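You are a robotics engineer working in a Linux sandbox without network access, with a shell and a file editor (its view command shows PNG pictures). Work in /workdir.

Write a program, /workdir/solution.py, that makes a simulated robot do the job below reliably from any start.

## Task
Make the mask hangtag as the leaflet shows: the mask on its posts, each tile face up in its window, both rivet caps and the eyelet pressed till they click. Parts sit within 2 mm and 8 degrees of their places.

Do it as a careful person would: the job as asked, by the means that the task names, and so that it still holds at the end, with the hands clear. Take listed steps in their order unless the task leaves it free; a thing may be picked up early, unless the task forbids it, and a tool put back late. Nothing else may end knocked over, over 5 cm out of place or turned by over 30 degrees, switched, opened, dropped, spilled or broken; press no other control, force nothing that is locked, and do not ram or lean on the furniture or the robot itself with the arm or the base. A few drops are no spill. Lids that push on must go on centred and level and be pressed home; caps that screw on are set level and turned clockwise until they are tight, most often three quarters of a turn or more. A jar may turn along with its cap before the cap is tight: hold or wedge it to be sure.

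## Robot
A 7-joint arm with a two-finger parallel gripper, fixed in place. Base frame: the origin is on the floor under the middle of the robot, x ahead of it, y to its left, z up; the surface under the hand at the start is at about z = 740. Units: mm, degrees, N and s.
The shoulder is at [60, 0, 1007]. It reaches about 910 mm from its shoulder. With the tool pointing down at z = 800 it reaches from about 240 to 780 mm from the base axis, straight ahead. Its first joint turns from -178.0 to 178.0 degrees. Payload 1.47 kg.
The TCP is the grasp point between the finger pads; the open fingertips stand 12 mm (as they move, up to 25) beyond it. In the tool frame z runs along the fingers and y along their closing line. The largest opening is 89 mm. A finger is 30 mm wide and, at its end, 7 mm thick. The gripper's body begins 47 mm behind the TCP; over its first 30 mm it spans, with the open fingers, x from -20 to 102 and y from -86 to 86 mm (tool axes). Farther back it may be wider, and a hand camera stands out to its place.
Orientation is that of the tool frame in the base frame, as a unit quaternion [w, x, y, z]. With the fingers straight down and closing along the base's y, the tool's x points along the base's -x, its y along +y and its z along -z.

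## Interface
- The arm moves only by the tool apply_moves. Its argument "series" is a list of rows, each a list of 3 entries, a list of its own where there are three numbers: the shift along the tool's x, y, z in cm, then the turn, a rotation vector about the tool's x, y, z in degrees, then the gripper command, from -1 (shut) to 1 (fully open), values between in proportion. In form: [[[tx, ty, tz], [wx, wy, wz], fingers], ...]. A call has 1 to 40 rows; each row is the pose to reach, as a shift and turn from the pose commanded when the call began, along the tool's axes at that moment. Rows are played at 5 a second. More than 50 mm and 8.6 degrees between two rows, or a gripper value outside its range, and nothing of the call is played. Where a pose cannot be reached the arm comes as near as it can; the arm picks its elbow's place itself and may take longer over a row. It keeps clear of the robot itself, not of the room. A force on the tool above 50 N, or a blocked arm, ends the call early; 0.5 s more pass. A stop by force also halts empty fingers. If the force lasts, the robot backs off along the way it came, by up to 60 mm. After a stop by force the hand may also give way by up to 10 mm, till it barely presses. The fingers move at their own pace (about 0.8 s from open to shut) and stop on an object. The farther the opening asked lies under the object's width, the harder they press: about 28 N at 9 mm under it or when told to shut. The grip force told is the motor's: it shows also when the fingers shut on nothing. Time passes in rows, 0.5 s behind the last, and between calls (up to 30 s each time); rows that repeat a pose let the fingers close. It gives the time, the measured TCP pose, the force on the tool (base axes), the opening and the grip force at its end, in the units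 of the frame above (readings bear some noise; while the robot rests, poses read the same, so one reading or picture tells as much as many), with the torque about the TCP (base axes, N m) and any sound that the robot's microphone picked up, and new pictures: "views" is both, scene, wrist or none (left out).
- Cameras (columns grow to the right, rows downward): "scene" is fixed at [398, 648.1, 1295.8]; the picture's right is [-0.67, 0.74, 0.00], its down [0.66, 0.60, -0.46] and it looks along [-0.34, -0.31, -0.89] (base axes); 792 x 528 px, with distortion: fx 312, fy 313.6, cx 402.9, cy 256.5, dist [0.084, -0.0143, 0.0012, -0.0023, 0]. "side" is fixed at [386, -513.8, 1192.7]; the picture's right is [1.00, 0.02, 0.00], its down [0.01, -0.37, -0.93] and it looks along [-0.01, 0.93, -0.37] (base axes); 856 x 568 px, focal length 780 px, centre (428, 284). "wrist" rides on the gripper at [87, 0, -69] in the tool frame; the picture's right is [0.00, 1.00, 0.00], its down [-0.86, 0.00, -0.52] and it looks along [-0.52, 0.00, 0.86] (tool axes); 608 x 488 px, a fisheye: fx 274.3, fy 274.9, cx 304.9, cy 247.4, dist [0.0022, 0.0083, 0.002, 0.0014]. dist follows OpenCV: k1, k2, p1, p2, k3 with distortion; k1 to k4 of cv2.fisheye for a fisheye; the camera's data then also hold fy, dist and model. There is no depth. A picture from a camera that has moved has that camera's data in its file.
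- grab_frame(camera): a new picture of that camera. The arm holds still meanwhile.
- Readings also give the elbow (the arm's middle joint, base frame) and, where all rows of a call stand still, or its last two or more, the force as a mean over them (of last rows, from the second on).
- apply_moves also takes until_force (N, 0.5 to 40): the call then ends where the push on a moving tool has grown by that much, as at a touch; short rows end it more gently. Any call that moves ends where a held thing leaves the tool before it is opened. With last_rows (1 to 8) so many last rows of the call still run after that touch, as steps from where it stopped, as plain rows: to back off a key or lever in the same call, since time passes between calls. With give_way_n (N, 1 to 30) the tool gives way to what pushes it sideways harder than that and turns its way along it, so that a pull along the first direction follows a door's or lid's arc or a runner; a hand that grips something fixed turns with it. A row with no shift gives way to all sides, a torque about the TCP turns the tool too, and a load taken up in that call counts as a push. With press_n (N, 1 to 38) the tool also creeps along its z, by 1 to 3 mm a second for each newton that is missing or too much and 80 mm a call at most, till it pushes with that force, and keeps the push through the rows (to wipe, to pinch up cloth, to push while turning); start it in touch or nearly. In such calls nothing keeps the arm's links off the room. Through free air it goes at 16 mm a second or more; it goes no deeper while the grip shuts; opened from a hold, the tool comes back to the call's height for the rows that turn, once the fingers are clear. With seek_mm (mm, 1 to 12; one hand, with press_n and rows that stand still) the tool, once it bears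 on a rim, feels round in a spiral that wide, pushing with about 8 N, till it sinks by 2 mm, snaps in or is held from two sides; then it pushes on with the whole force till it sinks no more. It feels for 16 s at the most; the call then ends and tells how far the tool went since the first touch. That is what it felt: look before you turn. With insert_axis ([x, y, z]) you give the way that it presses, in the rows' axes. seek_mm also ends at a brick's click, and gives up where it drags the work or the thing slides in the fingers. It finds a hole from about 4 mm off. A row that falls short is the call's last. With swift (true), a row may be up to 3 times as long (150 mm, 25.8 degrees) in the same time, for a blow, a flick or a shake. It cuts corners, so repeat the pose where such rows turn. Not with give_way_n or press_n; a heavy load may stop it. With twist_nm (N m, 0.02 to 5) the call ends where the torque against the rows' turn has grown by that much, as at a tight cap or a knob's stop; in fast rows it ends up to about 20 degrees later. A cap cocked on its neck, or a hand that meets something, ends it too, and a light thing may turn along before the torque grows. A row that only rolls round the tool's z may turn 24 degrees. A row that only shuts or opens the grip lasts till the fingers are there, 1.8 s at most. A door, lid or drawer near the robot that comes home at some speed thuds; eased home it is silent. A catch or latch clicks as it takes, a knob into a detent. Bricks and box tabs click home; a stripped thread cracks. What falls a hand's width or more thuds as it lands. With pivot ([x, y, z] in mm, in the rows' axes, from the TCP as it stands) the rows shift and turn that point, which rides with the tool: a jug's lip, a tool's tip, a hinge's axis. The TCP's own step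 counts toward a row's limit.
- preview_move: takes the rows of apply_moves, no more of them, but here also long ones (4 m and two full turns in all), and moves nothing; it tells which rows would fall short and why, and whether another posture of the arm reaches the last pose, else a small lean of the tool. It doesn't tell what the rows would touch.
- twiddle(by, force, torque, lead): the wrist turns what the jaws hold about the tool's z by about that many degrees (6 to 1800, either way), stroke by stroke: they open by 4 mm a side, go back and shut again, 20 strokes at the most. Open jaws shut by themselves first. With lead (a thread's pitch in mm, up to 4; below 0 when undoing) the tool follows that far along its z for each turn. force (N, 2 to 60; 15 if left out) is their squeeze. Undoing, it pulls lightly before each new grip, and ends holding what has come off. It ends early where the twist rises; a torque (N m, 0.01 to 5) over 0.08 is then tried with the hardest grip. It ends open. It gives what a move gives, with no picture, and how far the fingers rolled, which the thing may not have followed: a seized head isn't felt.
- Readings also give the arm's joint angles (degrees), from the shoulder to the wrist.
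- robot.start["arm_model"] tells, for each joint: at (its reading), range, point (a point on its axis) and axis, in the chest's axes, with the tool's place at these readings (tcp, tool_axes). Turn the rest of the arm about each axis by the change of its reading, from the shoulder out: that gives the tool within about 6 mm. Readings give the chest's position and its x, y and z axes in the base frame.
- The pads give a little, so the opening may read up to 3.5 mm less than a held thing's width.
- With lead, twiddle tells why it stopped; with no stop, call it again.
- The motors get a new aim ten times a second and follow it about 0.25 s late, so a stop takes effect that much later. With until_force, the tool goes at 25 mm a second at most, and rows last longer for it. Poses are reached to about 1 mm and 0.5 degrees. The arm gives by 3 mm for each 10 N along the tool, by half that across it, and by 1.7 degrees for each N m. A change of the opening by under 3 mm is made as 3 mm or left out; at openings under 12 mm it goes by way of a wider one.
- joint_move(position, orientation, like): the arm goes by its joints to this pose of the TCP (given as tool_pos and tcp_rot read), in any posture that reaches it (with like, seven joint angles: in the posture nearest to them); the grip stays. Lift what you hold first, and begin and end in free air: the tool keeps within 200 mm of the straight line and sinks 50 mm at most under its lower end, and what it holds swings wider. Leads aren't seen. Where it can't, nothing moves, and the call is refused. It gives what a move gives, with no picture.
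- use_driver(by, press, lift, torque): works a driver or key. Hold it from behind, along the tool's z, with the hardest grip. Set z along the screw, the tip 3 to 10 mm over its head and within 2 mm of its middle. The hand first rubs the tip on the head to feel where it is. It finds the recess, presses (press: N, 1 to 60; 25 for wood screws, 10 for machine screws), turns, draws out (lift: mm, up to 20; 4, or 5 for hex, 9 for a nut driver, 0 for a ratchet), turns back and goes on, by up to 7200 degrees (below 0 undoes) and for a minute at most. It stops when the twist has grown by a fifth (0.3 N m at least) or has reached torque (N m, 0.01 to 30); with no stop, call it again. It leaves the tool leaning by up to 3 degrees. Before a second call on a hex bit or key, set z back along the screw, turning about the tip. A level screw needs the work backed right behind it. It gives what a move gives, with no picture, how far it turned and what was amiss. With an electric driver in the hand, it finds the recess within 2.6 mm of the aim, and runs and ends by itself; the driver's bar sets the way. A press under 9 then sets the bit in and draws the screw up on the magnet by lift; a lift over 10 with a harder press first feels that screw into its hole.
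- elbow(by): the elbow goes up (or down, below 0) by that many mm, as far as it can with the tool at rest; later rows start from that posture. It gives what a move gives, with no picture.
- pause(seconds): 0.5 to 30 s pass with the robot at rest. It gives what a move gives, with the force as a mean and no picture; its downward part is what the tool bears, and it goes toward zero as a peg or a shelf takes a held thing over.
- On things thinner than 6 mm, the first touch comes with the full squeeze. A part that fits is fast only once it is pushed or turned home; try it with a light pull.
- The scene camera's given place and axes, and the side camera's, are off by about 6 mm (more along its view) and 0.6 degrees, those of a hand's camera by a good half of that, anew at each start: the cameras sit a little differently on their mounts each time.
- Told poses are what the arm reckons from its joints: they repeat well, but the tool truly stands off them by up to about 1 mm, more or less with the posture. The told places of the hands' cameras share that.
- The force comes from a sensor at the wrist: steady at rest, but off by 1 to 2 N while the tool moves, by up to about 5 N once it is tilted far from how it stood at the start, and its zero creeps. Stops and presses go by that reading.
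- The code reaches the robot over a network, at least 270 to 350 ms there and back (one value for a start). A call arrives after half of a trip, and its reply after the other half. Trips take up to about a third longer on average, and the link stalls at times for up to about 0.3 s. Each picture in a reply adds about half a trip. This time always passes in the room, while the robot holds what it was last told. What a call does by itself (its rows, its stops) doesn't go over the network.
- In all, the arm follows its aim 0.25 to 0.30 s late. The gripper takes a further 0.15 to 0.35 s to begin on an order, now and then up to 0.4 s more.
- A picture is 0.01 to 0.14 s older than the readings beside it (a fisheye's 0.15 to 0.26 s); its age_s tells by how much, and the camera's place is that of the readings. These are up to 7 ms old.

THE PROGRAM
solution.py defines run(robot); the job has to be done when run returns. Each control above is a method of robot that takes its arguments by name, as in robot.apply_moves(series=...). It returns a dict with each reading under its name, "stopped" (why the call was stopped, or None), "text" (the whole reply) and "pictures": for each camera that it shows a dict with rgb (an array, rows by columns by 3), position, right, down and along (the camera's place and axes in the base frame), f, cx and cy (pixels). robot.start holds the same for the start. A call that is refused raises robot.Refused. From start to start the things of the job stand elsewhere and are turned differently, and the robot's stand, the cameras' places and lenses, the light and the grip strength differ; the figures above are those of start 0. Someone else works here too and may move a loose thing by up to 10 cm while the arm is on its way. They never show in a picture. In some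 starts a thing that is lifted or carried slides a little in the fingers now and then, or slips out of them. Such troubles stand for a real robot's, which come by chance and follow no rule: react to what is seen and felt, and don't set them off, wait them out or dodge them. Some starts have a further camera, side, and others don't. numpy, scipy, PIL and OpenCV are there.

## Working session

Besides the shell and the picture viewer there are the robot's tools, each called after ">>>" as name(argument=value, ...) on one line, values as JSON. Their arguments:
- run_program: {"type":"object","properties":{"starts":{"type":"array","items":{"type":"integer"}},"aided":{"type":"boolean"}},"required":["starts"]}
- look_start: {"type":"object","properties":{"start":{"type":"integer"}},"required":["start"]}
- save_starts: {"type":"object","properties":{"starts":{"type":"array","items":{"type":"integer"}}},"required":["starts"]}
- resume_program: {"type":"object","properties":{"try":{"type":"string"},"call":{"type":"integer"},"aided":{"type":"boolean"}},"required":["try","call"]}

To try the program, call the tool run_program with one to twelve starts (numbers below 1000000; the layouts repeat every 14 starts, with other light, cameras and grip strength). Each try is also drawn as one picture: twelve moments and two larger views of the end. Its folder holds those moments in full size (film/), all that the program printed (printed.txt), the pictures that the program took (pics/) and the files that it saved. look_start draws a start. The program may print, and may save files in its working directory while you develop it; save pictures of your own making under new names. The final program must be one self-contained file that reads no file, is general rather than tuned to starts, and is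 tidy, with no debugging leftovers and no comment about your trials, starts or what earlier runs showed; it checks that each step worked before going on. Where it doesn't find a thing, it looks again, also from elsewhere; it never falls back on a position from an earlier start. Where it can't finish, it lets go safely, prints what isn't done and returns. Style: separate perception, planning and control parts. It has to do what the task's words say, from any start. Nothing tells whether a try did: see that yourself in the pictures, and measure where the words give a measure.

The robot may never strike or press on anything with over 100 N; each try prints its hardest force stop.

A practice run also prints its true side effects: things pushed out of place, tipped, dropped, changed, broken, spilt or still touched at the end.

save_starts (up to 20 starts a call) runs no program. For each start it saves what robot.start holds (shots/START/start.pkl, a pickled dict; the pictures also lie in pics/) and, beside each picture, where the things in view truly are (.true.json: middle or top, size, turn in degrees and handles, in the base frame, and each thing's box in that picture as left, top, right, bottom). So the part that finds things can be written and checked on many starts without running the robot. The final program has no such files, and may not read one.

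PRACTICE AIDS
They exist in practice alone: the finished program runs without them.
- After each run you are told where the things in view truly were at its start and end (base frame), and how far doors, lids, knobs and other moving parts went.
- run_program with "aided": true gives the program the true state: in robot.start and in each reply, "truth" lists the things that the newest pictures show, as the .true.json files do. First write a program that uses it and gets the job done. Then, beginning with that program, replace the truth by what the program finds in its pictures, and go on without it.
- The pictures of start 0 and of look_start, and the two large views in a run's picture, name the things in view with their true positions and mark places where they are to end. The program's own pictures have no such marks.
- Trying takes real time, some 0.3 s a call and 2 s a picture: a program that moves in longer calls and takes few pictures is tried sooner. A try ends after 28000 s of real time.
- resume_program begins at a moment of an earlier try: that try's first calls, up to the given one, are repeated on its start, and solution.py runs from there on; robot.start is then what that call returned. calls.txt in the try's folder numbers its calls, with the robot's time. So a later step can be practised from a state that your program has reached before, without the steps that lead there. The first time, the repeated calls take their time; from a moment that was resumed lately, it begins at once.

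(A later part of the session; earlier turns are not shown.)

View /workdir/v/a1.png

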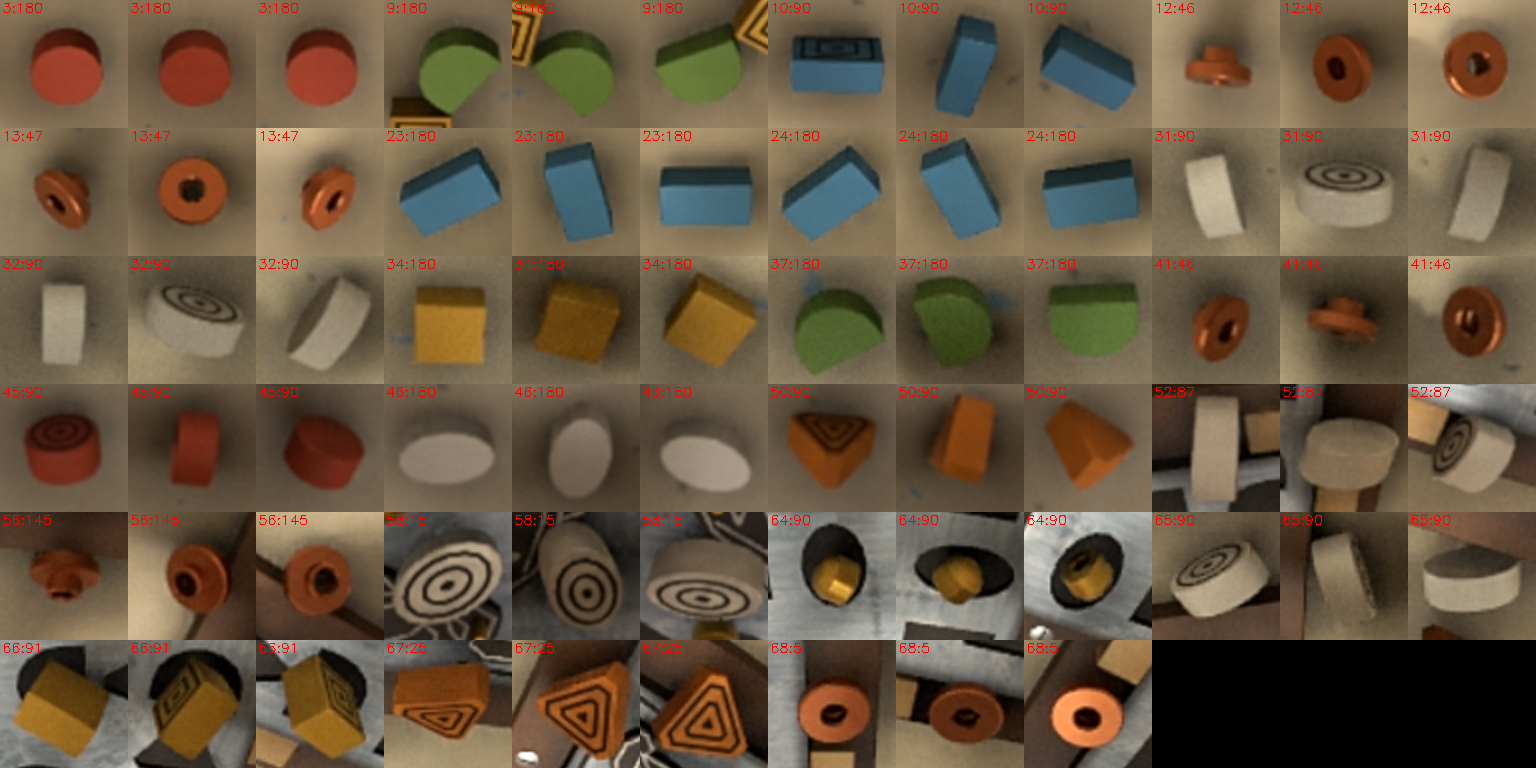

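```bash
cd /workdir && ls && wc -l src/*.py dev/*.py && cat build.sh && cat src/1_geometry.py
```

```text
__pycache__
build.sh
dev
pics
runs
shots
solution.py
src
src_old
start0
v
   325 src/1_geometry.py
   494 src/2_perception.py
   236 src/3_planning.py
   150 src/4_control.py
   295 src/5_job.py
    78 dev/ba.py
    37 dev/base.py
    38 dev/cam.py
    29 dev/e1.py
    22 dev/e2.py
    23 dev/e3.py
    59 dev/e4.py
    17 dev/e5.py
    43 dev/e6.py
    15 dev/e7.py
    44 dev/e8.py
    46 dev/lib.py
    35 dev/spy.py
     4 dev/summary.py
    18 dev/t1.py
    11 dev/t10.py
     6 dev/t11.py
    12 dev/t12.py
    17 dev/t13.py
    18 dev/t2.py
    22 dev/t3.py
     9 dev/t4.py
    11 dev/t5.py
    17 dev/t6.py
     9 dev/t7.py
    14 dev/t8.py
    14 dev/t9.py
    14 dev/truths.py
  2182 total
#!/bin/bash
cd /workdir
if [ "$1" = final ]; then cat src/*.py | grep -v '#DBG' > solution.py; else cat src/*.py dev/spy.py $2 > solution.py; fi
python3 -m py_compile solution.py && wc -l solution.py
"""Assemble the mask hangtag in the order that its leaflet shows.

The file has five parts: geometry (the kit and the hand), perception (the wrist
camera), planning (grips and free places), control (the arm) and the job.
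Units are mm, degrees and N.
"""
import copy
import itertools
import math
from dataclasses import dataclass, replace

import cv2
import numpy as np
from scipy.ndimage import gaussian_filter1d
from scipy.spatial.transform import Rotation

# =============================================================================
# Geometry
# =============================================================================

UP = np.array([0.0, 0.0, 1.0])


def wrap(angle, period=360.0):
    return (angle + period / 2) % period - period / 2


def unit(vectors):
    return vectors / (np.linalg.norm(vectors, axis=-1, keepdims=True) + 1e-12)


def direction(yaw):
    return np.array([math.cos(math.radians(yaw)), math.sin(math.radians(yaw)), 0.0])


def turn(vector):
    return Rotation.from_rotvec(vector, degrees=True).as_matrix()


def turn_vector(matrix):
    return Rotation.from_matrix(matrix).as_rotvec(degrees=True)


def lift(points, z=0.0):
    """Flat points as points in space."""
    return np.c_[points, np.full(len(points), z)]


@dataclass(frozen=True, eq=False)
class Pose:
    """A frame: its origin, and its axes as columns."""
    pos: np.ndarray
    axes: np.ndarray

    @staticmethod
    def flat(pos, yaw=0.0):
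        return Pose(np.array(pos, float), turn(UP * yaw))

    def __matmul__(self, other):
        return Pose(self.place(other.pos), self.axes @ other.axes)

    def inverse(self):
        return Pose(-self.pos @ self.axes, self.axes.T)

    def place(self, points):
        return np.asarray(points, float) @ self.axes.T + self.pos

    def local(self, points):
        return (np.asarray(points, float) - self.pos) @ self.axes

    def nudged(self, change):
        """Shifted by change[:3] and turned about its origin by change[3:], in outer axes."""
        return Pose(self.pos + change[:3], turn(change[3:]) @ self.axes)

    def change_to(self, other):
        return np.r_[other.pos - self.pos, turn_vector(other.axes @ self.axes.T)]

    def shifted(self, shift):
        return Pose(self.pos + shift, self.axes)

    @property
    def yaw(self):
        return math.degrees(math.atan2(self.axes[1, 0] - self.axes[0, 1],
                                       self.axes[0, 0] + self.axes[1, 1]))

    @property
    def tilt(self):
        return math.degrees(math.acos(min(1.0, self.axes[2, 2])))


def ellipse(width, height, sides=32):
    angle = np.arange(sides) * 2 * math.pi / sides
    return np.c_[width / 2 * np.cos(angle), height / 2 * np.sin(angle)]


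def rectangle(width, height):
    return np.array([[-1, -1], [1, -1], [1, 1], [-1, 1]]) * [width / 2, height / 2]


def arch(width, height):
    angle = np.linspace(0, math.pi, 15)
    bow = np.c_[np.cos(angle), np.sin(angle) - 1] * width / 2 + [0, height / 2]
    return np.vstack([rectangle(width, height)[:2], bow])


def blunt_triangle(side, cut):
    corners = np.array([direction(angle)[:2] for angle in (210, 330, 90)]) * side / math.sqrt(3)
    return np.array([corners[k] + (corners[(k + step) % 3] - corners[k]) * cut / side
                     for k in range(3) for step in (-1, 1)])


def bow(start, middle, end):
    """A parabola through three points."""
    return np.polynomial.polynomial.polyval(
        np.linspace(0, 1, 14), np.polynomial.polynomial.polyfit([0, 0.5, 1], [start, middle, end], 2)).T


def closed(outline):
    return np.vstack([outline, outline[:1]])


def prism(outline, low, high):
    return np.vstack([lift(outline, low), lift(outline, high)])


def inside(outline, point, margin=0.0):
    return cv2.pointPolygonTest(outline.astype(np.float32), (float(point[0]), float(point[1])), True) > -margin


def apart(one, other):
    """The distance between two points, seen from above."""
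    return math.hypot(one[0] - other[0], one[1] - other[1])


EDGE, DARK_LINE, LIGHT_LINE = range(3)


class Marks:
    """Points along drawn lines and edges. An edge has its dark side on the left."""

    def __init__(self, curves, z, spacing):
        points, tangents, kinds = [], [], []
        for kind, curve in curves:
            for start, end in zip(curve[:-1], curve[1:]):
                count = max(1, int(np.linalg.norm(end - start) / spacing) - 1)
                for share in (np.arange(count) + 1) / (count + 1):
                    points.append(start + (end - start) * share)
                    tangents.append(unit(end - start))
                    kinds.append(kind)
        self.points, self.tangents, self.kinds = lift(points, z), lift(tangents), np.array(kinds)


@dataclass(frozen=True, eq=False)
class Part:
    """A kind of part. Its frame lies in the middle of its underside."""
    name: str
    outline: np.ndarray
    height: float
    period: float           # the turn after which it looks the same; 0 if it is round
    tint: tuple             # its colour against the table's, see tints()
    grips: tuple            # the hand's headings, in the part's frame, at which the pads hold it squarely
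    tip: float              # how far the fingertips stay above its underside when it is to be fitted
    lines: tuple = ()       # what is drawn on its face
    rings: tuple = ()       # (radius, z) along the profile of a turned part

    @property
    def radius(self):
        return float(np.linalg.norm(self.outline, axis=1).max())

    @property
    def hull(self):
        return prism(self.outline, 0.0, self.height)

    @property
    def turns(self):
        """The turns that leave it the same."""
        return np.arange(0.0, 360.0, self.period or 15.0)

    def span(self, grip):
        """The point midway between the pads in a grip, and the width there."""
        across = direction(grip + 90)
        extent = self.outline @ across[:2]
        return across * (extent.max() + extent.min()) / 2, float(np.ptp(extent))


def tile(name, outline, period, tint, grips):
    return Part(name, outline, 11.0, period, tint, grips, 5.5,
                tuple((DARK_LINE, closed(outline * scale)) for scale in (0.76, 0.42)))


ROUND = tile("round tile", ellipse(20.8, 20.8), 0, (0.61, 0.08), (0,))
SQUARE = tile("square tile", rectangle(19, 19), 90, (0.18, 0.67), (0,))
OVAL = tile("oval tile", ellipse(26.7, 16.8), 180, (-0.05, -0.10), (0, 90))
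OBLONG = tile("oblong tile", rectangle(26.1, 13.95), 180, (-0.45, -0.37), (90, 0))
ARCH = tile("arched tile", arch(24, 17.9), 360, (-0.25, 0.40), (90, 270, 0, 180))
TRIANGLE = tile("triangular tile", blunt_triangle(29.2, 4.1), 120, (0.37, 0.49), (0, 60))
TILES = (ROUND, SQUARE, OVAL, OBLONG, ARCH, TRIANGLE)

MASK_HALF_LINES = (
    ((0, 36.7), (6.6, 33.5), (12.4, 26.8), (15.9, 18.3), (17.8, 9.3), (18, 1.1), (18, -7.6),
     (16.4, -16.3), (13.8, -23.6), (8.6, -31.4), (0, -37)),
    ((18.4, 0.6), (21.4, 1.1), (24.1, -2.9), (24.2, -9.5), (21.4, -15.4), (16.8, -16.9)),
    ((0, -1.3), (5.9, 5.7), (13.5, 5.9), (17.5, 0.3)),
    ((13.4, 6), (11.5, 16.6), (7.8, 28.4)),
    ((0, 8.9), (6.1, 14.8), (12.1, 14.8)),
    ((5.9, 15), (6.3, 27.2)),
    ((0.2, 24.8), (6.3, 27.2)),
    ((0.4, 17), (6.3, 22.2)),
    ((12.1, 16.9), (16.2, 18.9)),
    ((12.9, 10.9), (17.6, 11.7)),
    ((13.9, 2.3), (9.1, -2.2), (1.5, -3.3), (2.2, -15.1), (4.4, -19.1), (0, -21.2)),
    ((13.5, 0), (12.9, -16.3), (6.2, -31.7)),
    ((0, -25.15), (6.5, -26), (0, -29.5)),
)
MASK_HALF_OUTLINE = np.array([
    (0, -39), (9.5, -32.5), (15, -24), (17.5, -18), (22.5, -16), (25.5, -10), (25.5, -3), (22.5, 2.3),
    (19, 2.5), (19, 9.5), (17, 19), (13.3, 27.5), (7.2, 34.7), (0, 38.7)])
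MASK = Part("mask", np.vstack([MASK_HALF_OUTLINE, MASK_HALF_OUTLINE[-2:0:-1] * [-1, 1]]), 4.0, 360,
            (-0.03, -0.13), (90, 270), -1.0,
            tuple((LIGHT_LINE, np.array(line) * [side, 1]) for line in MASK_HALF_LINES for side in (1, -1)))
CAP = Part("rivet cap", ellipse(12.2, 12.2), 10.0, 0, (0.15, 0.62), (0,), 2.0,
           rings=((6.1, 0.4), (6.1, 5.9), (4.55, 8.3), (2.5, 9.6)))
EYELET = Part("eyelet", ellipse(20, 20), 9.4, 0, (0.38, 0.30), (0,), 5.4,
              ((EDGE, closed(ellipse(7.0, 7.0, 20))),), ((9.8, 5.8), (9.8, 9.0)))
KINDS = (MASK,) + TILES + (EYELET, CAP)

# The tag's frame lies in the middle of its face, with y toward the eyelet's hole.
TAG_OVER_TABLE, JIG_OVER_TABLE, REST_OVER_TABLE = 14.8, 9.0, 14.0
TAG_OUTLINE = np.array([(-1, -1), (1, -1), (1, 1), (1, 1), (-1, 1), (-1, 1)]) * [54.85, 104.85] + np.array(
    [(0, 0), (0, 0), (0, -14.5), (-14.5, 0), (14.5, 0), (0, -14.5)])
JIG_OUTLINE = rectangle(146, 246)
FENCE_OUTLINE = rectangle(132, 232)
REST_OUTLINE = rectangle(95, 115)
WINDOWS = {part: np.array([35.0, 56.0 - 28 * row]) for row, part in enumerate(TILES)}
POSTS = (np.array([-20.05, -13.03]), np.array([-20.05, -74.55]))
POST_HEIGHT, WINDOW_DEPTH, SHANK_LENGTH = 10.5, 3.5, 4.7
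MASK_PLACE = np.array([-20.05, -41.75])
EYELET_HOLE = np.array([0.0, 89.0])
TAG_STROKES = (
    np.array([(29.9, 88.3), (30.1, 99.3)]), np.array([(30.6, 88.5), (47, 94.6)]),
    np.array([(30.5, 87.9), (48.6, 77.8)]), np.array([(30.7, 88.3), (19.4, 75.8)]),
    np.array([(30.5, 88.85), (15.5, 83.7)]),
    bow((-30, 44.4), (-44.7, 18.2), (-50, -10.3))[3:], bow((-29.8, 44.2), (-36.2, 21.3), (-40, -2.4))[3:],
    bow((-28, 43.8), (-26.1, 24), (-24.9, 3.1))[3:], bow((-50, -39.2), (-50.2, -71), (-39.55, -98.5)))
TAG_DIAMONDS = [ellipse(8.1, 8.1, 4) + (x, top - 11 * row)
                for x, top, rows in ((-47.05, 87.95, 5), (-37.05, 82.95, 4), (-27, 88, 3), (-17, 83, 3))
                for row in range(rows)]
TAG_CUTOUTS = [part.outline * (1 + 0.7 / np.ptp(part.outline, axis=0)) + WINDOWS[part] for part in TILES] + [
    ellipse(10.4, 10.4, 16) + EYELET_HOLE]
TAG_MARKS = Marks([(EDGE, closed(shape)) for shape in TAG_CUTOUTS + TAG_DIAMONDS]
                  + [(DARK_LINE, stroke) for stroke in TAG_STROKES], 0.0, 1.8)
FACE_MARKS = {part: Marks(part.lines, part.height, 1.2) for part in KINDS if part.lines}


@dataclass(frozen=True, eq=False)
class Step:
    """A part, its seat in the tag's frame, and how far above that seat it meets the rim or post."""
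    name: str
    part: Part
    seat: Pose
    entry: float

    @property
    def clicks(self):
        return self.part in (CAP, EYELET)


STEPS = (
    [Step("mask", MASK, Pose.flat((*MASK_PLACE, 0)), POST_HEIGHT)]
    + [Step(f"{which} rivet cap", CAP, Pose.flat((*post, MASK.height)), POST_HEIGHT - MASK.height)
       for which, post in zip(("upper", "lower"), POSTS)]
    + [Step(part.name, part, Pose.flat((*WINDOWS[part], -WINDOW_DEPTH)), WINDOW_DEPTH)
       for part in (ROUND, OVAL, SQUARE, TRIANGLE, ARCH, OBLONG)]
    + [Step("eyelet", EYELET, Pose.flat((*EYELET_HOLE, -SHANK_LENGTH)), SHANK_LENGTH)])

FINGER_WIDTH, FINGER_THICKNESS = 30.0, 7.0
FULL_OPENING = 88.8


def tip_reach(opening):
    """How far the fingertips stand beyond the TCP."""
    return float(np.interp(opening, (0, 12, 20, 30, 40, 50, 60, 70, FULL_OPENING),
                           (24.2, 25.1, 25.2, 24.8, 24.1, 22.8, 21.0, 18.8, 12.1)))


def hand_axes(heading, pitch=0.0):
    """Fingers down, the camera looking along heading; pitch swings the fingertips that way."""
    return turn(UP * heading) @ np.diag([-1.0, 1.0, -1.0]) @ turn([0.0, -pitch, 0.0])


SHOULDER = np.array([60.0, 0.0, 1007.0])
WRIST_BEHIND_TCP, WRIST_OFFSET, ARM_STRETCH = 246.7, 76.0, 637.0


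def bearing_of(point):
    return math.degrees(math.atan2(point[1] - SHOULDER[1], point[0] - SHOULDER[0]))


@dataclass(frozen=True, eq=False)
class Stance:
    """A pose of the hand. Its heading counts whole turns, as the wrist cannot turn for ever."""
    pos: np.ndarray
    heading: float
    pitch: float = 0.0

    @staticmethod
    def at(pos, heading, pitch=0.0):
        """The stance with this heading that lies within the wrist's range."""
        middle = bearing_of(pos) - 180
        return Stance(np.array(pos, float), middle + wrap(heading - middle), pitch)

    @property
    def pose(self):
        return Pose(self.pos, hand_axes(self.heading, self.pitch))

    @property
    def roll(self):
        """The angle of the arm's last joint, with the elbow up."""
        return bearing_of(self.pos) - 180 - self.heading

    def raised(self, height):
        return replace(self, pos=self.pos + UP * height)

    def not_under(self, z):
        return self.raised(max(0.0, z - self.pos[2]))
```

```bash
cd /workdir && cat src/2_perception.py
```

```text
# =============================================================================
# Perception
# =============================================================================

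class View:
    """A picture of the fisheye wrist camera, placed in the base frame."""

    def __init__(self, picture, tool, opening, mount_error):
        self.picture, self.tool, self.opening = picture, tool, opening
        self.rgb = np.asarray(picture["rgb"], np.float32)
        self.grey = 20 * np.sqrt(cv2.cvtColor(self.rgb, cv2.COLOR_RGB2GRAY) + 4)
        left, _, right = np.linalg.svd(np.array([picture[key] for key in ("right", "down", "along")], float).T)
        self.told = Pose(np.array(picture["position"], float), left @ right)
        self.camera = self.told @ mount_error
        self.focal = np.array([picture["f"], picture.get("fy", picture["f"])], float)
        self.centre = np.array([picture["cx"], picture["cy"]], float)
        self.bend = np.r_[1.0, np.asarray(picture["dist"], float)]
        self.clear = np.zeros(self.grey.shape, np.uint8)
        cv2.circle(self.clear, tuple(int(v) for v in self.centre), int(1.09 * self.focal[0]), 1, -1)
        self.clear[:4], self.clear[-4:] = 0, 0
        self._hide_hand()

    def _hide_hand(self):
        tip, inner = tip_reach(self.opening), self.opening / 2
        for side in (-1, 1):
            for half, near, far, low, high in ((16.5, -1.5, 10, tip + 1.5, tip - 48), (20, 2, 24, tip - 26, -60),
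                                               (20, 10, 60, tip - 42, -60)):
                self._mark(self.tool.place([(x, side * (inner + y), z) for x in (-half, half)
                                            for y in (near, far) for z in (low, high)]), False)
        self.clear[int(self.centre[1] + 0.65 * self.focal[1]):] = 0

    def _mark(self, corners, seen):
        cv2.fillConvexPoly(self.clear, cv2.convexHull(self.project(corners).round().astype(np.int32)), int(seen))

    def marked(self, bodies, seen):
        """A copy in which these convex bodies, given by their corners, count as seen or as hidden."""
        view = copy.copy(self)
        view.clear = self.clear.copy()
        for corners in bodies:
            view._mark(corners, seen)
        return view

    def sees(self, pixels):
        return self.sample(self.clear, pixels[None], cv2.INTER_NEAREST)[0] > 0

    def project(self, points, camera=None):
        local = (camera or self.camera).local(points)
        aside = np.hypot(local[..., 0], local[..., 1]) + 1e-9
        angle = np.arctan2(aside, local[..., 2])
        scale = angle * np.polynomial.polynomial.polyval(angle ** 2, self.bend) / aside
        return self.centre + self.focal * local[..., :2] * scale[..., None]

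    def along_sight(self, point, z):
        """Where the line of sight through a point meets the height z."""
        sight = point - self.camera.pos
        return self.camera.pos + sight * (z - self.camera.pos[2]) / sight[2]

    def blur_at(self, point):
        """The size of a pixel there, in mm."""
        return float(np.linalg.norm(point - self.camera.pos)) / self.focal[0]

    @staticmethod
    def sample(image, pixels, method=cv2.INTER_CUBIC):
        return cv2.remap(image, pixels.astype(np.float32), None, method)

    def plan_view(self, image, frame, half, step):
        """The image laid onto a square round a frame's origin (columns x, rows y), and where it is clear."""
        ticks = np.arange(-half, half + 1) * step
        x, y = np.meshgrid(ticks, ticks)
        pixels = self.project(frame.place(np.dstack([x, y, 0 * x])))
        return self.sample(image, pixels, cv2.INTER_LINEAR), self.sample(self.clear, pixels, cv2.INTER_NEAREST) > 0


@dataclass(frozen=True, eq=False)
class Trace:
    """Points of a model, each with the pixel where its edge or line is seen and the normal there."""
    view: View
    points: np.ndarray
    pixels: np.ndarray
    normals: np.ndarray
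    sought: int

    def misses(self, pose, camera=None):
        return ((self.view.project(pose.place(self.points), camera) - self.pixels) * self.normals).sum(axis=1)


def trace_across(view, image, points, pixels, normals, kinds, reach):
    """Seek edges and lines within reach (pixels) across where they are expected."""
    step, margin = 0.25, 12
    offsets = np.arange(-round(reach / step) - margin, round(reach / step) + margin + 1) * step
    beside = normals[:, None, ::-1] * [1, -1]
    across = pixels[:, None] + offsets[None, :, None] * normals[:, None]
    profile = sum(view.sample(image, across + shift * beside) for shift in (-0.7, 0.0, 0.7)) / 3
    slope = gaussian_filter1d(profile, 0.6 / step, axis=1, order=1) / step
    dip = gaussian_filter1d(profile, 0.8 / step, axis=1, order=2, truncate=6) / step ** 2
    response = np.choose(kinds[:, None], (slope, dip, -dip))
    best = response[:, margin:-margin].argmax(axis=1) + margin
    before, peak, after = (response[np.arange(len(best)), best + k] for k in (-1, 0, 1))
    found = offsets[best] + step * np.clip((after - before) / (2 * (2 * peak - before - after) + 1e-9), -1, 1)
    visible = view.sees(pixels)
    good = visible & (peak > 1.5) & (peak > before) & (peak > after)
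    return Trace(view, points[good], (pixels + found[:, None] * normals)[good], normals[good], int(visible.sum()))


def trace_marks(view, marks, pose, reach):
    pixels = view.project(pose.place(marks.points))
    along = unit(view.project(pose.place(marks.points + 0.2 * marks.tangents)) - pixels)
    return trace_across(view, view.grey, marks.points, pixels, along[:, ::-1] * [-1, 1], marks.kinds, reach)


def trace_silhouette(view, rings, pose, reach):
    """Trace the outline of a brass or copper part by its colour."""
    points = np.vstack([lift(ellipse(2 * radius, 2 * radius, 48), z) for radius, z in rings])
    pixels = view.project(pose.place(points))
    rim = cv2.convexHull(pixels.astype(np.float32), returnPoints=False)[:, 0]
    points, pixels = points[rim], pixels[rim]
    ahead, behind = np.roll(pixels, -1, axis=0) - pixels, pixels - np.roll(pixels, 1, axis=0)
    normals = unit(ahead + behind)[:, ::-1] * [1, -1]
    normals *= np.sign((normals * (pixels - pixels.mean(axis=0))).sum())
    around = view.sample(view.rgb, (pixels + 5 * normals)[None])[0]
    ground = np.clip(np.median(around[:, 0] / np.maximum(around[:, 2], 1)), 1.0, 2.2)
    pallor = ground * view.rgb[..., 2] - view.rgb[..., 0]
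    return trace_across(view, pallor, points, pixels, normals, np.full(len(points), EDGE), reach)


def trace_part(view, part, pose, reach):
    return ([trace_silhouette(view, part.rings, pose, reach)] if part.rings else []) + (
        [trace_marks(view, FACE_MARKS[part], pose, reach)] if part.lines else [])


def settle(misses, start, spread, scatter, mean=0.0):
    """Robust least squares for numbers that lie within about spread of mean."""
    values, probe = np.array(start, float), 1e-3
    for _ in range(5):
        miss = misses(values)
        slopes = np.array([misses(values + probe * axis) - miss for axis in np.eye(len(values))]).T / probe
        weighted = slopes.T / (scatter ** 2 + miss ** 2)
        values -= np.linalg.solve(weighted @ slopes + np.diag(spread ** -2.0),
                                  weighted @ miss + (values - mean) * spread ** -2.0)
    return values


@dataclass(frozen=True, eq=False)
class Fit:
    """A measured pose, the number of model points that agree with it and their share of those in sight."""
    pose: Pose
    count: int
    share: float


def fit_pose(tracer, guess, spread, reaches=(3.0, 2.0, 1.5)):
    """Refine a pose. tracer(pose, reach) gives traces; spread is how far the guess may be off."""
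    change = np.zeros(6)
    for reach in reaches:
        traces = tracer(guess.nudged(change), reach)
        change = settle(lambda values: np.concatenate([trace.misses(guess.nudged(values)) for trace in traces]),
                        change, np.array(spread, float), 0.25 * reach)
    pose = guess.nudged(change)
    count = sum(int((np.abs(trace.misses(pose)) < 0.5).sum()) for trace in traces)
    return Fit(pose, count, count / max(1, sum(trace.sought for trace in traces)))


def draw(shapes, half_size, step, blur, ground):
    """A template in plan view, from (shade, curve, line width or 0 to fill)."""
    fine = 4
    half = np.ceil(np.asarray(half_size) / step).astype(int)
    canvas = np.full(tuple((2 * half[::-1] + 1) * fine), ground, np.float32)
    for shade, curve, width in shapes:
        corners = [(((curve / step + half + 0.5) * fine - 0.5) * 16).round().astype(np.int32)]
        if width:
            cv2.polylines(canvas, corners, False, shade, max(1, round(width / step * fine)), shift=4)
        else:
            cv2.fillPoly(canvas, corners, shade, shift=4)
    small = cv2.resize(canvas, tuple(int(v) for v in 2 * half + 1), interpolation=cv2.INTER_AREA)
    return cv2.GaussianBlur(small, (0, 0), max(0.4, blur / step))


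def match(view, image, template, step, centre, radius, yaws):
    """The best fit of a level template within radius of centre: its score and its pose."""
    corner = np.array(template.shape[::-1]) // 2
    slack = math.ceil(radius / step)
    half = int(np.linalg.norm(corner + slack)) + 1
    plan, clear = view.plan_view(image, Pose.flat(centre), half, step)
    if clear.mean() < 0.3:
        return 0.0, Pose.flat(centre)
    plan[~clear] = plan[clear].mean()
    best = (-1.0, None)
    for yaw in yaws:
        axes = turn(UP * yaw)[:2, :2]
        turned = cv2.warpAffine(plan, np.c_[axes, half - axes @ (corner + slack)],
                                tuple(int(v) for v in 2 * (corner + slack) + 1),
                                flags=cv2.INTER_LINEAR | cv2.WARP_INVERSE_MAP)
        _, score, _, spot = cv2.minMaxLoc(cv2.matchTemplate(turned, template, cv2.TM_CCOEFF_NORMED))
        if score > best[0]:
            best = (score, Pose.flat(centre + np.r_[axes @ (np.array(spot) - slack) * step, 0], yaw))
    return best


def best_of(matches):
    return max(matches, key=lambda pair: pair[0], default=(0.0, None))


def peaks(score, spacing, floor, most):
    """The highest local maxima of a plan, as (column, row)."""
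    top = (score >= cv2.dilate(score, np.ones((spacing, spacing), np.uint8))) & (score > floor)
    rows, columns = np.nonzero(top)
    return np.c_[columns, rows][np.argsort(-score[rows, columns])[:most]]


def spot_tag(view, z):
    """Roughly where the tag lies in a picture taken from afar, or None."""
    step, half = 5.0, 140
    below = np.r_[view.camera.pos[:2], z]
    plan, clear = view.plan_view(np.log(cv2.blur(view.rgb, (3, 3)) + 8), Pose.flat(below), half, step)
    blueness = plan[..., 2] - plan[..., 0]
    blueness = np.where(clear, blueness - np.median(blueness[clear]), 0).astype(np.float32)
    shapes = ([(0.0, JIG_OUTLINE, 0), (1.0, TAG_OUTLINE, 0)] + [(0.0, shape, 0) for shape in TAG_CUTOUTS]
              + [(0.55, np.array([(-55, 35), (0, 65), (0, 105), (-40, 105), (-55, 90)]), 0)])
    template = draw(shapes, (83, 133), 2.5, 2.5, 0.6)
    blue = np.sqrt(view.rgb[..., 2])
    spots = peaks(cv2.GaussianBlur(np.maximum(blueness, 0), (0, 0), 8), 21, 0.05, 5)
    score, pose = best_of(match(view, blue, template, 2.5, below + np.r_[(spot - half) * step, 0], 60,
                                range(0, 360, 4)) for spot in spots)
    return pose if score > 0.5 else None


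def measure_tag(view, guess, rough=False):
    """The tag's pose as this picture shows it, or None."""
    if rough:
        shapes = [(0.0, shape, 0) for shape in TAG_CUTOUTS + TAG_DIAMONDS] + [(0.0, s, 1.8) for s in TAG_STROKES]
        template = draw(shapes, (54, 104), 1.0, 0.8, 1.0)
        _, guess = best_of(match(view, view.grey, template, 1.0, guess.pos + UP * rise, 40,
                                 guess.yaw + np.arange(-8, 9)) for rise in range(-24, 25, 4))
    fit = fit_pose(lambda pose, reach: [trace_marks(view, TAG_MARKS, pose, reach)], guess,
                   (3, 3, 5, 0.5, 0.5, 2) if rough else (2, 2, 1, 0.15, 0.15, 0.5),
                   (6, 4, 2.5, 1.5) if rough else (4, 2.5, 1.5))
    return fit.pose if fit.count > 100 and fit.share > 0.55 else None


def calibrate(views, seen):
    """The camera's error of mounting and the tag's level pose, from the tag as seen at several headings.

    The tag's height is left as the camera sees it: only a touch can tell it from the camera's own.
    """
    traces = [trace_marks(view, TAG_MARKS, pose, 1.5) for view, pose in zip(views, seen)]
    start = Pose.flat(np.mean([pose.pos for pose in seen], axis=0), seen[0].yaw)
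    unmoved = Pose.flat((0, 0, 0))

    def unpack(values):
        return unmoved.nudged(values[:6]), start.nudged(np.r_[values[6:9], 0, 0, values[9]])

    def misses(values):
        mount, tag = unpack(values)
        return np.concatenate([trace.misses(tag, (trace.view.told @ mount).nudged(slip))
                               for trace, slip in zip(traces, values[10:].reshape(-1, 6))])

    spread = np.r_[[4] * 3, [0.5] * 3, [20] * 4, [0.4, 0.4, 0.4, 0.04, 0.04, 0.06] * len(views)]
    values = np.zeros(len(spread))
    for scatter in (4.0, 0.5):
        values = settle(misses, values, spread, scatter)
    return unpack(values)


def warmth(view, point):
    """An image in which brass and copper, also in glare, stand out from the ground round a point."""
    ring = view.project(point + lift(ellipse(50, 50)))
    colours = view.sample(view.rgb, ring[None], cv2.INTER_LINEAR)[0][view.sees(ring)]
    if not len(colours):
        return np.zeros_like(view.grey)
    red, blue = view.rgb[..., 0], view.rgb[..., 2]
    excess = red - np.clip(np.median(colours[:, 0] / np.maximum(colours[:, 2], 1)), 1.0, 2.2) * blue
    glare = (red - 1.15 * np.percentile(colours[:, 0], 85)) * (red > 1.15 * blue)
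    return np.clip(np.maximum(excess, glare * 1.5) / (red + 20), 0, 0.3).astype(np.float32)


def match_part(view, part, guess, radius, swing=180.0):
    """The best level fit of a part's look within radius and swing of a guess: its score and its pose."""
    step = 0.7 if part is MASK else 0.4
    blur = 0.7 * view.blur_at(guess.pos)
    if part.rings:
        rise = np.mean([z for _, z in part.rings[:2]])
        middle = guess.pos + UP * rise
        points = guess.pos + np.vstack([lift(ellipse(2 * size, 2 * size), z) for size, z in part.rings])
        shadow = np.array([view.along_sight(point, middle[2]) - middle for point in points], np.float32)[:, :2]
        template = draw([(1.0, cv2.convexHull(shadow.copy())[:, 0], 0)], [part.radius + 6] * 2, step, blur, 0.0)
        score, pose = match(view, warmth(view, middle), template, step, middle, radius, [0.0])
        pose = Pose.flat(pose.pos, guess.yaw)
    else:
        rise = part.height
        if part is MASK:
            shapes = [(0.0, part.outline, 0)] + [(1.0, line, 1.3) for _, line in part.lines]
            template = draw(shapes, (20, 36), step, blur, 0.4)
        else:
            shapes = [(0.0, line, 1.1) for _, line in part.lines] + [(0.0, part.outline * 0.14, 0)]
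            template = draw(shapes, np.abs(part.outline).max(axis=0) * 0.88, step, blur, 1.0)
        template -= cv2.GaussianBlur(template, (0, 0), 1.5 / step)
        detail = 2 * np.log(view.grey)
        detail -= cv2.GaussianBlur(detail, (0, 0), max(1.2, 1.5 / view.blur_at(guess.pos)))
        swing = min(swing, part.period / 2)
        yaws = guess.yaw + np.linspace(-swing, swing, int(swing / (1.5 if part is MASK else 3)) + 1)
        score, pose = match(view, np.clip(detail, -0.4, 0.4), template, step, guess.pos + UP * rise, radius, yaws)
    return score, pose.shifted(-UP * rise)


def fit_part(view, part, guess, shift=2.0, rise=0.3, tilt=0.3):
    """Refine a part's pose; the numbers tell how far the guess may be off."""
    spread = (shift, shift, rise, tilt, tilt, 5.0 if part.period else 0.01)
    return fit_pose(lambda pose, reach: trace_part(view, part, pose, reach), guess, spread,
                    (3.0, 2.0, 1.5) if part.rings else (2.0, 1.5, 1.5))


def tints(rgb):
    """Colours without their brightness: the log ratios of red to green and of green to blue."""
    logs = np.log(rgb + 8)
    return logs[..., :2] - logs[..., 1:]


def tint_at(view, points):
    """The tints at those of the points that are in sight."""
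    pixels = view.project(points)
    return tints(view.sample(view.rgb, pixels[None], cv2.INTER_LINEAR)[0][view.sees(pixels)])


def spot_colours(view, kinds, z, ground):
    """Places at about the height z that have the colour of a kind of part, as (part, point)."""
    step, half = 2.0, 120
    below = np.r_[view.camera.pos[:2], z]
    smooth = cv2.GaussianBlur(view.rgb, (0, 0), 1.0)
    detail = 2 * np.log(view.grey)
    detail = np.abs(detail - cv2.GaussianBlur(detail, (0, 0), 2.0))
    plan, clear = view.plan_view(np.dstack([tints(smooth) - ground, cv2.GaussianBlur(detail, (0, 0), 1.5)])
                                 .astype(np.float32), Pose.flat(below), half, step)
    weight = clear * np.minimum(1.0, 2 * np.linalg.norm(plan[..., :2], axis=-1) + 6 * plan[..., 2])
    for part in kinds:
        likeness = weight * np.exp(-((plan[..., :2] - part.tint) ** 2).sum(axis=-1)
                                   / (2 * (0.24 if part is EYELET else 0.17) ** 2))
        if part in (MASK, OVAL):
            likeness *= np.minimum(1.0, 12 * plan[..., 2])
        size = part.radius / step / 2.5
        blob = cv2.GaussianBlur(likeness, (0, 0), size) - cv2.GaussianBlur(likeness, (0, 0), 3 * size)
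        for spot in peaks(blob, 11, 0.12, 5):
            yield part, below + np.r_[(spot - half) * step, 0]


@dataclass(frozen=True, eq=False)
class Sighting:
    part: Part
    pose: Pose
    score: float


def recognise(view, part, guess, radius, swing=180.0):
    """A part that lies face up near a guess, or None."""
    score, pose = match_part(view, part, guess, radius, swing)
    if score < (0.82 if part.rings else 0.5):
        return None
    fit = fit_part(view, part, pose, rise=2.0 if part is MASK else 0.3)
    if fit.count < 24 or fit.share < (0.4 if part.rings else 0.7):
        return None
    return Sighting(part, Pose.flat(fit.pose.pos, fit.pose.yaw), score)


def measure_held(view, part, expected):
    """The pose of the part between the fingers, or None if it does not sit about as expected."""
    view = view.marked([expected.place(1.6 * part.hull - 0.3 * part.height * UP)], True)
    guesses = [expected, match_part(view, part, expected, 6, 6)[1]]
    fit = max((fit_part(view, part, guess) for guess in guesses), key=lambda found: found.count)
    free = fit_part(view, part, fit.pose, 3, 3, 5)  #DBG
    say('held', view.tool.local(fit.pose.pos) - view.tool.local(expected.pos), 'yaw %.1f' % wrap(fit.pose.yaw - expected.yaw), fit.count, '%.2f' % fit.share, 'free', view.tool.local(free.pose.pos) - view.tool.local(expected.pos), turn_vector(view.tool.axes.T @ free.pose.axes @ expected.axes.T @ view.tool.axes), free.count)  #DBG
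    if fit.share < (0.35 if part.rings else 0.6) or np.linalg.norm(fit.pose.pos - expected.pos) > 4:
        return None
    return fit.pose


def top_points(outline, frame):
    """Points that cover a level convex face."""
    rim = closed(outline)
    rim = np.vstack([np.linspace(start, end, math.ceil(np.linalg.norm(end - start) / 2.5), endpoint=False)
                     for start, end in zip(rim[:-1], rim[1:])])
    scales = np.linspace(1, 0, math.ceil(np.linalg.norm(outline, axis=1).max() / 5), endpoint=False)
    return frame.place(lift(np.vstack([rim * scale for scale in scales])))


class Bench:
    """What is known of the work place: the tag, the loose parts and the steps that are done."""

    def __init__(self, tag, views):
        self.tag, self.table = tag, tag.pos[2] - TAG_OVER_TABLE
        around = tag.place(lift(ellipse(240, 300, 64), -TAG_OVER_TABLE))
        self.ground = np.median(np.vstack([tint_at(view, around) for view in views]), axis=0)
        self.loose, self.done, self.views = [], [], []
        self.rest = None        # where the raised rest is, on which the mask waits

    def seat(self, step):
        return self.tag @ step.seat

    def needed(self, part):
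        return sum(step.part is part and step not in self.done for step in STEPS)

    def known(self, part):
        return [seen for seen in self.loose if seen.part is part]

    def nearest(self, part, pose):
        return min(self.known(part), key=lambda seen: apart(seen.pose.pos, pose.pos), default=None)

    def floor(self, point):
        """The height of what a part lies on at this place."""
        local = self.tag.local(point)
        if inside(TAG_OUTLINE, local, 3):
            return self.table + TAG_OVER_TABLE
        return self.table + (JIG_OVER_TABLE if inside(JIG_OUTLINE, local) else 0)

    def forget(self, sighting):
        self.loose = [seen for seen in self.loose if seen is not sighting]

    def note(self, sighting):
        """Enter a loose part in place of what was known of it or of its spot."""
        self.loose = [seen for seen in self.loose if apart(seen.pose.pos, sighting.pose.pos) > 11
                      and (seen.part is not sighting.part or seen.part is CAP)] + [sighting]
        if sighting.part is MASK and sighting.pose.pos[2] > self.floor(sighting.pose.pos) + REST_OVER_TABLE / 2:
            self.rest = self.rest or Pose.flat(sighting.pose.pos - UP * 7, self.tag.yaw)

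    def finish(self, step):
        self.done.append(step)
        self.loose = [seen for seen in self.loose if self.needed(seen.part)]

    def observe(self, view):
        """Enter the loose parts that a picture shows."""
        self.views = self.views[-23:] + [view]
        found = []
        for part, point in spot_colours(view, [kind for kind in KINDS if self.needed(kind)], self.table + 8,
                                        self.ground):
            if np.linalg.norm(point - view.camera.pos) > 265 or any(
                    apart(point, seen.pose.pos) < seen.part.radius for seen in found):
                continue
            sighting = self._examine(view, part, point)
            if sighting and all(apart(sighting.pose.pos, self.seat(step).pos) > 9 or step.part is MASK
                                for step in self.done):
                found.append(sighting)
        for sighting in sorted(found, key=lambda seen: seen.score):
            self.note(sighting)

    def _examine(self, view, part, point):
        rise, sightings = 0.7 * part.height, []
        for level in (0.0, JIG_OVER_TABLE, TAG_OVER_TABLE):
            guess = Pose.flat(view.along_sight(point, self.table + level + rise) - UP * rise)
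            if abs(self.floor(guess.pos) - guess.pos[2]) < 1 or (part is MASK and level == TAG_OVER_TABLE):
                sightings.append(recognise(view, part, guess, 20 if part is MASK else 7))
        return max(filter(None, sightings), key=lambda seen: seen.score, default=None)

    def update_tag(self, view, hiding=()):
        """Measure the tag anew, as it has a little play in its jig; tell whether that worked."""
        bodies = [self.seat(step).place(step.part.hull) for step in self.done] + list(hiding)
        pose = measure_tag(view.marked(bodies, False), self.tag)
        if pose is not None:
            self.tag = Pose.flat(pose.pos, pose.yaw)
        return pose is not None

    def is_seated(self, view, step):
        """Whether a picture shows the step's part in its seat. A click, not a picture, tells if it is pressed home."""
        part, seat = step.part, self.seat(step)
        freedom = (2.0, 0.3, 0.3) if step.clicks else (1.0, 1.0, 3.0)
        fits = [fit_part(view, part, guess, *freedom) for guess in (seat, match_part(view, part, seat, 6, 9)[1])]
        fit = max(fits, key=lambda found: found.count)
        off = seat.inverse() @ fit.pose
        say('seated?', step.name, off.pos, 'yaw %.1f tilt %.1f' % (off.yaw, off.tilt), fit.count, '%.2f' % fit.share)  #DBG
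        if step.clicks:
            return fit.count >= 18 and fit.share > 0.35 and np.linalg.norm(off.pos) < 3
        return (fit.count >= 18 and fit.share > 0.6 and np.linalg.norm(off.pos) < 1.7
                and off.tilt < 3.5 and abs(off.yaw) < 6)

    def is_bare(self, point, radius):
        """Whether a recent picture shows nothing but the table round a point."""
        disc = point + lift(np.vstack([ellipse(size, size) for size in np.linspace(10, 2 * radius, 6)]))
        for view in reversed(self.views):
            tint = tint_at(view, disc)
            if len(tint) == len(disc) and np.linalg.norm(point - view.camera.pos) < 300:
                return (np.linalg.norm(tint - self.ground, axis=1) < 0.13).mean() > 0.95
        return False

    def obstacles(self, but=None, jig=True):
        """Points on top of everything that fingertips must keep off."""
        faces = [(seen.part.outline, seen.pose.shifted(UP * seen.part.height)) for seen in self.loose
                 if seen is not but]
        faces += [(step.part.outline, self.seat(step).shifted(UP * step.part.height)) for step in self.done]
        faces += [(ellipse(4, 4, 6), self.tag @ Pose.flat((*post, POST_HEIGHT))) for post in POSTS]
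        if jig:
            faces += [(JIG_OUTLINE, self.tag.shifted(UP * (JIG_OVER_TABLE - TAG_OVER_TABLE))),
                      (FENCE_OUTLINE, self.tag)]
        if self.rest:
            faces.append((REST_OUTLINE, self.rest))
        return np.vstack([top_points(outline, frame) for outline, frame in faces])
```

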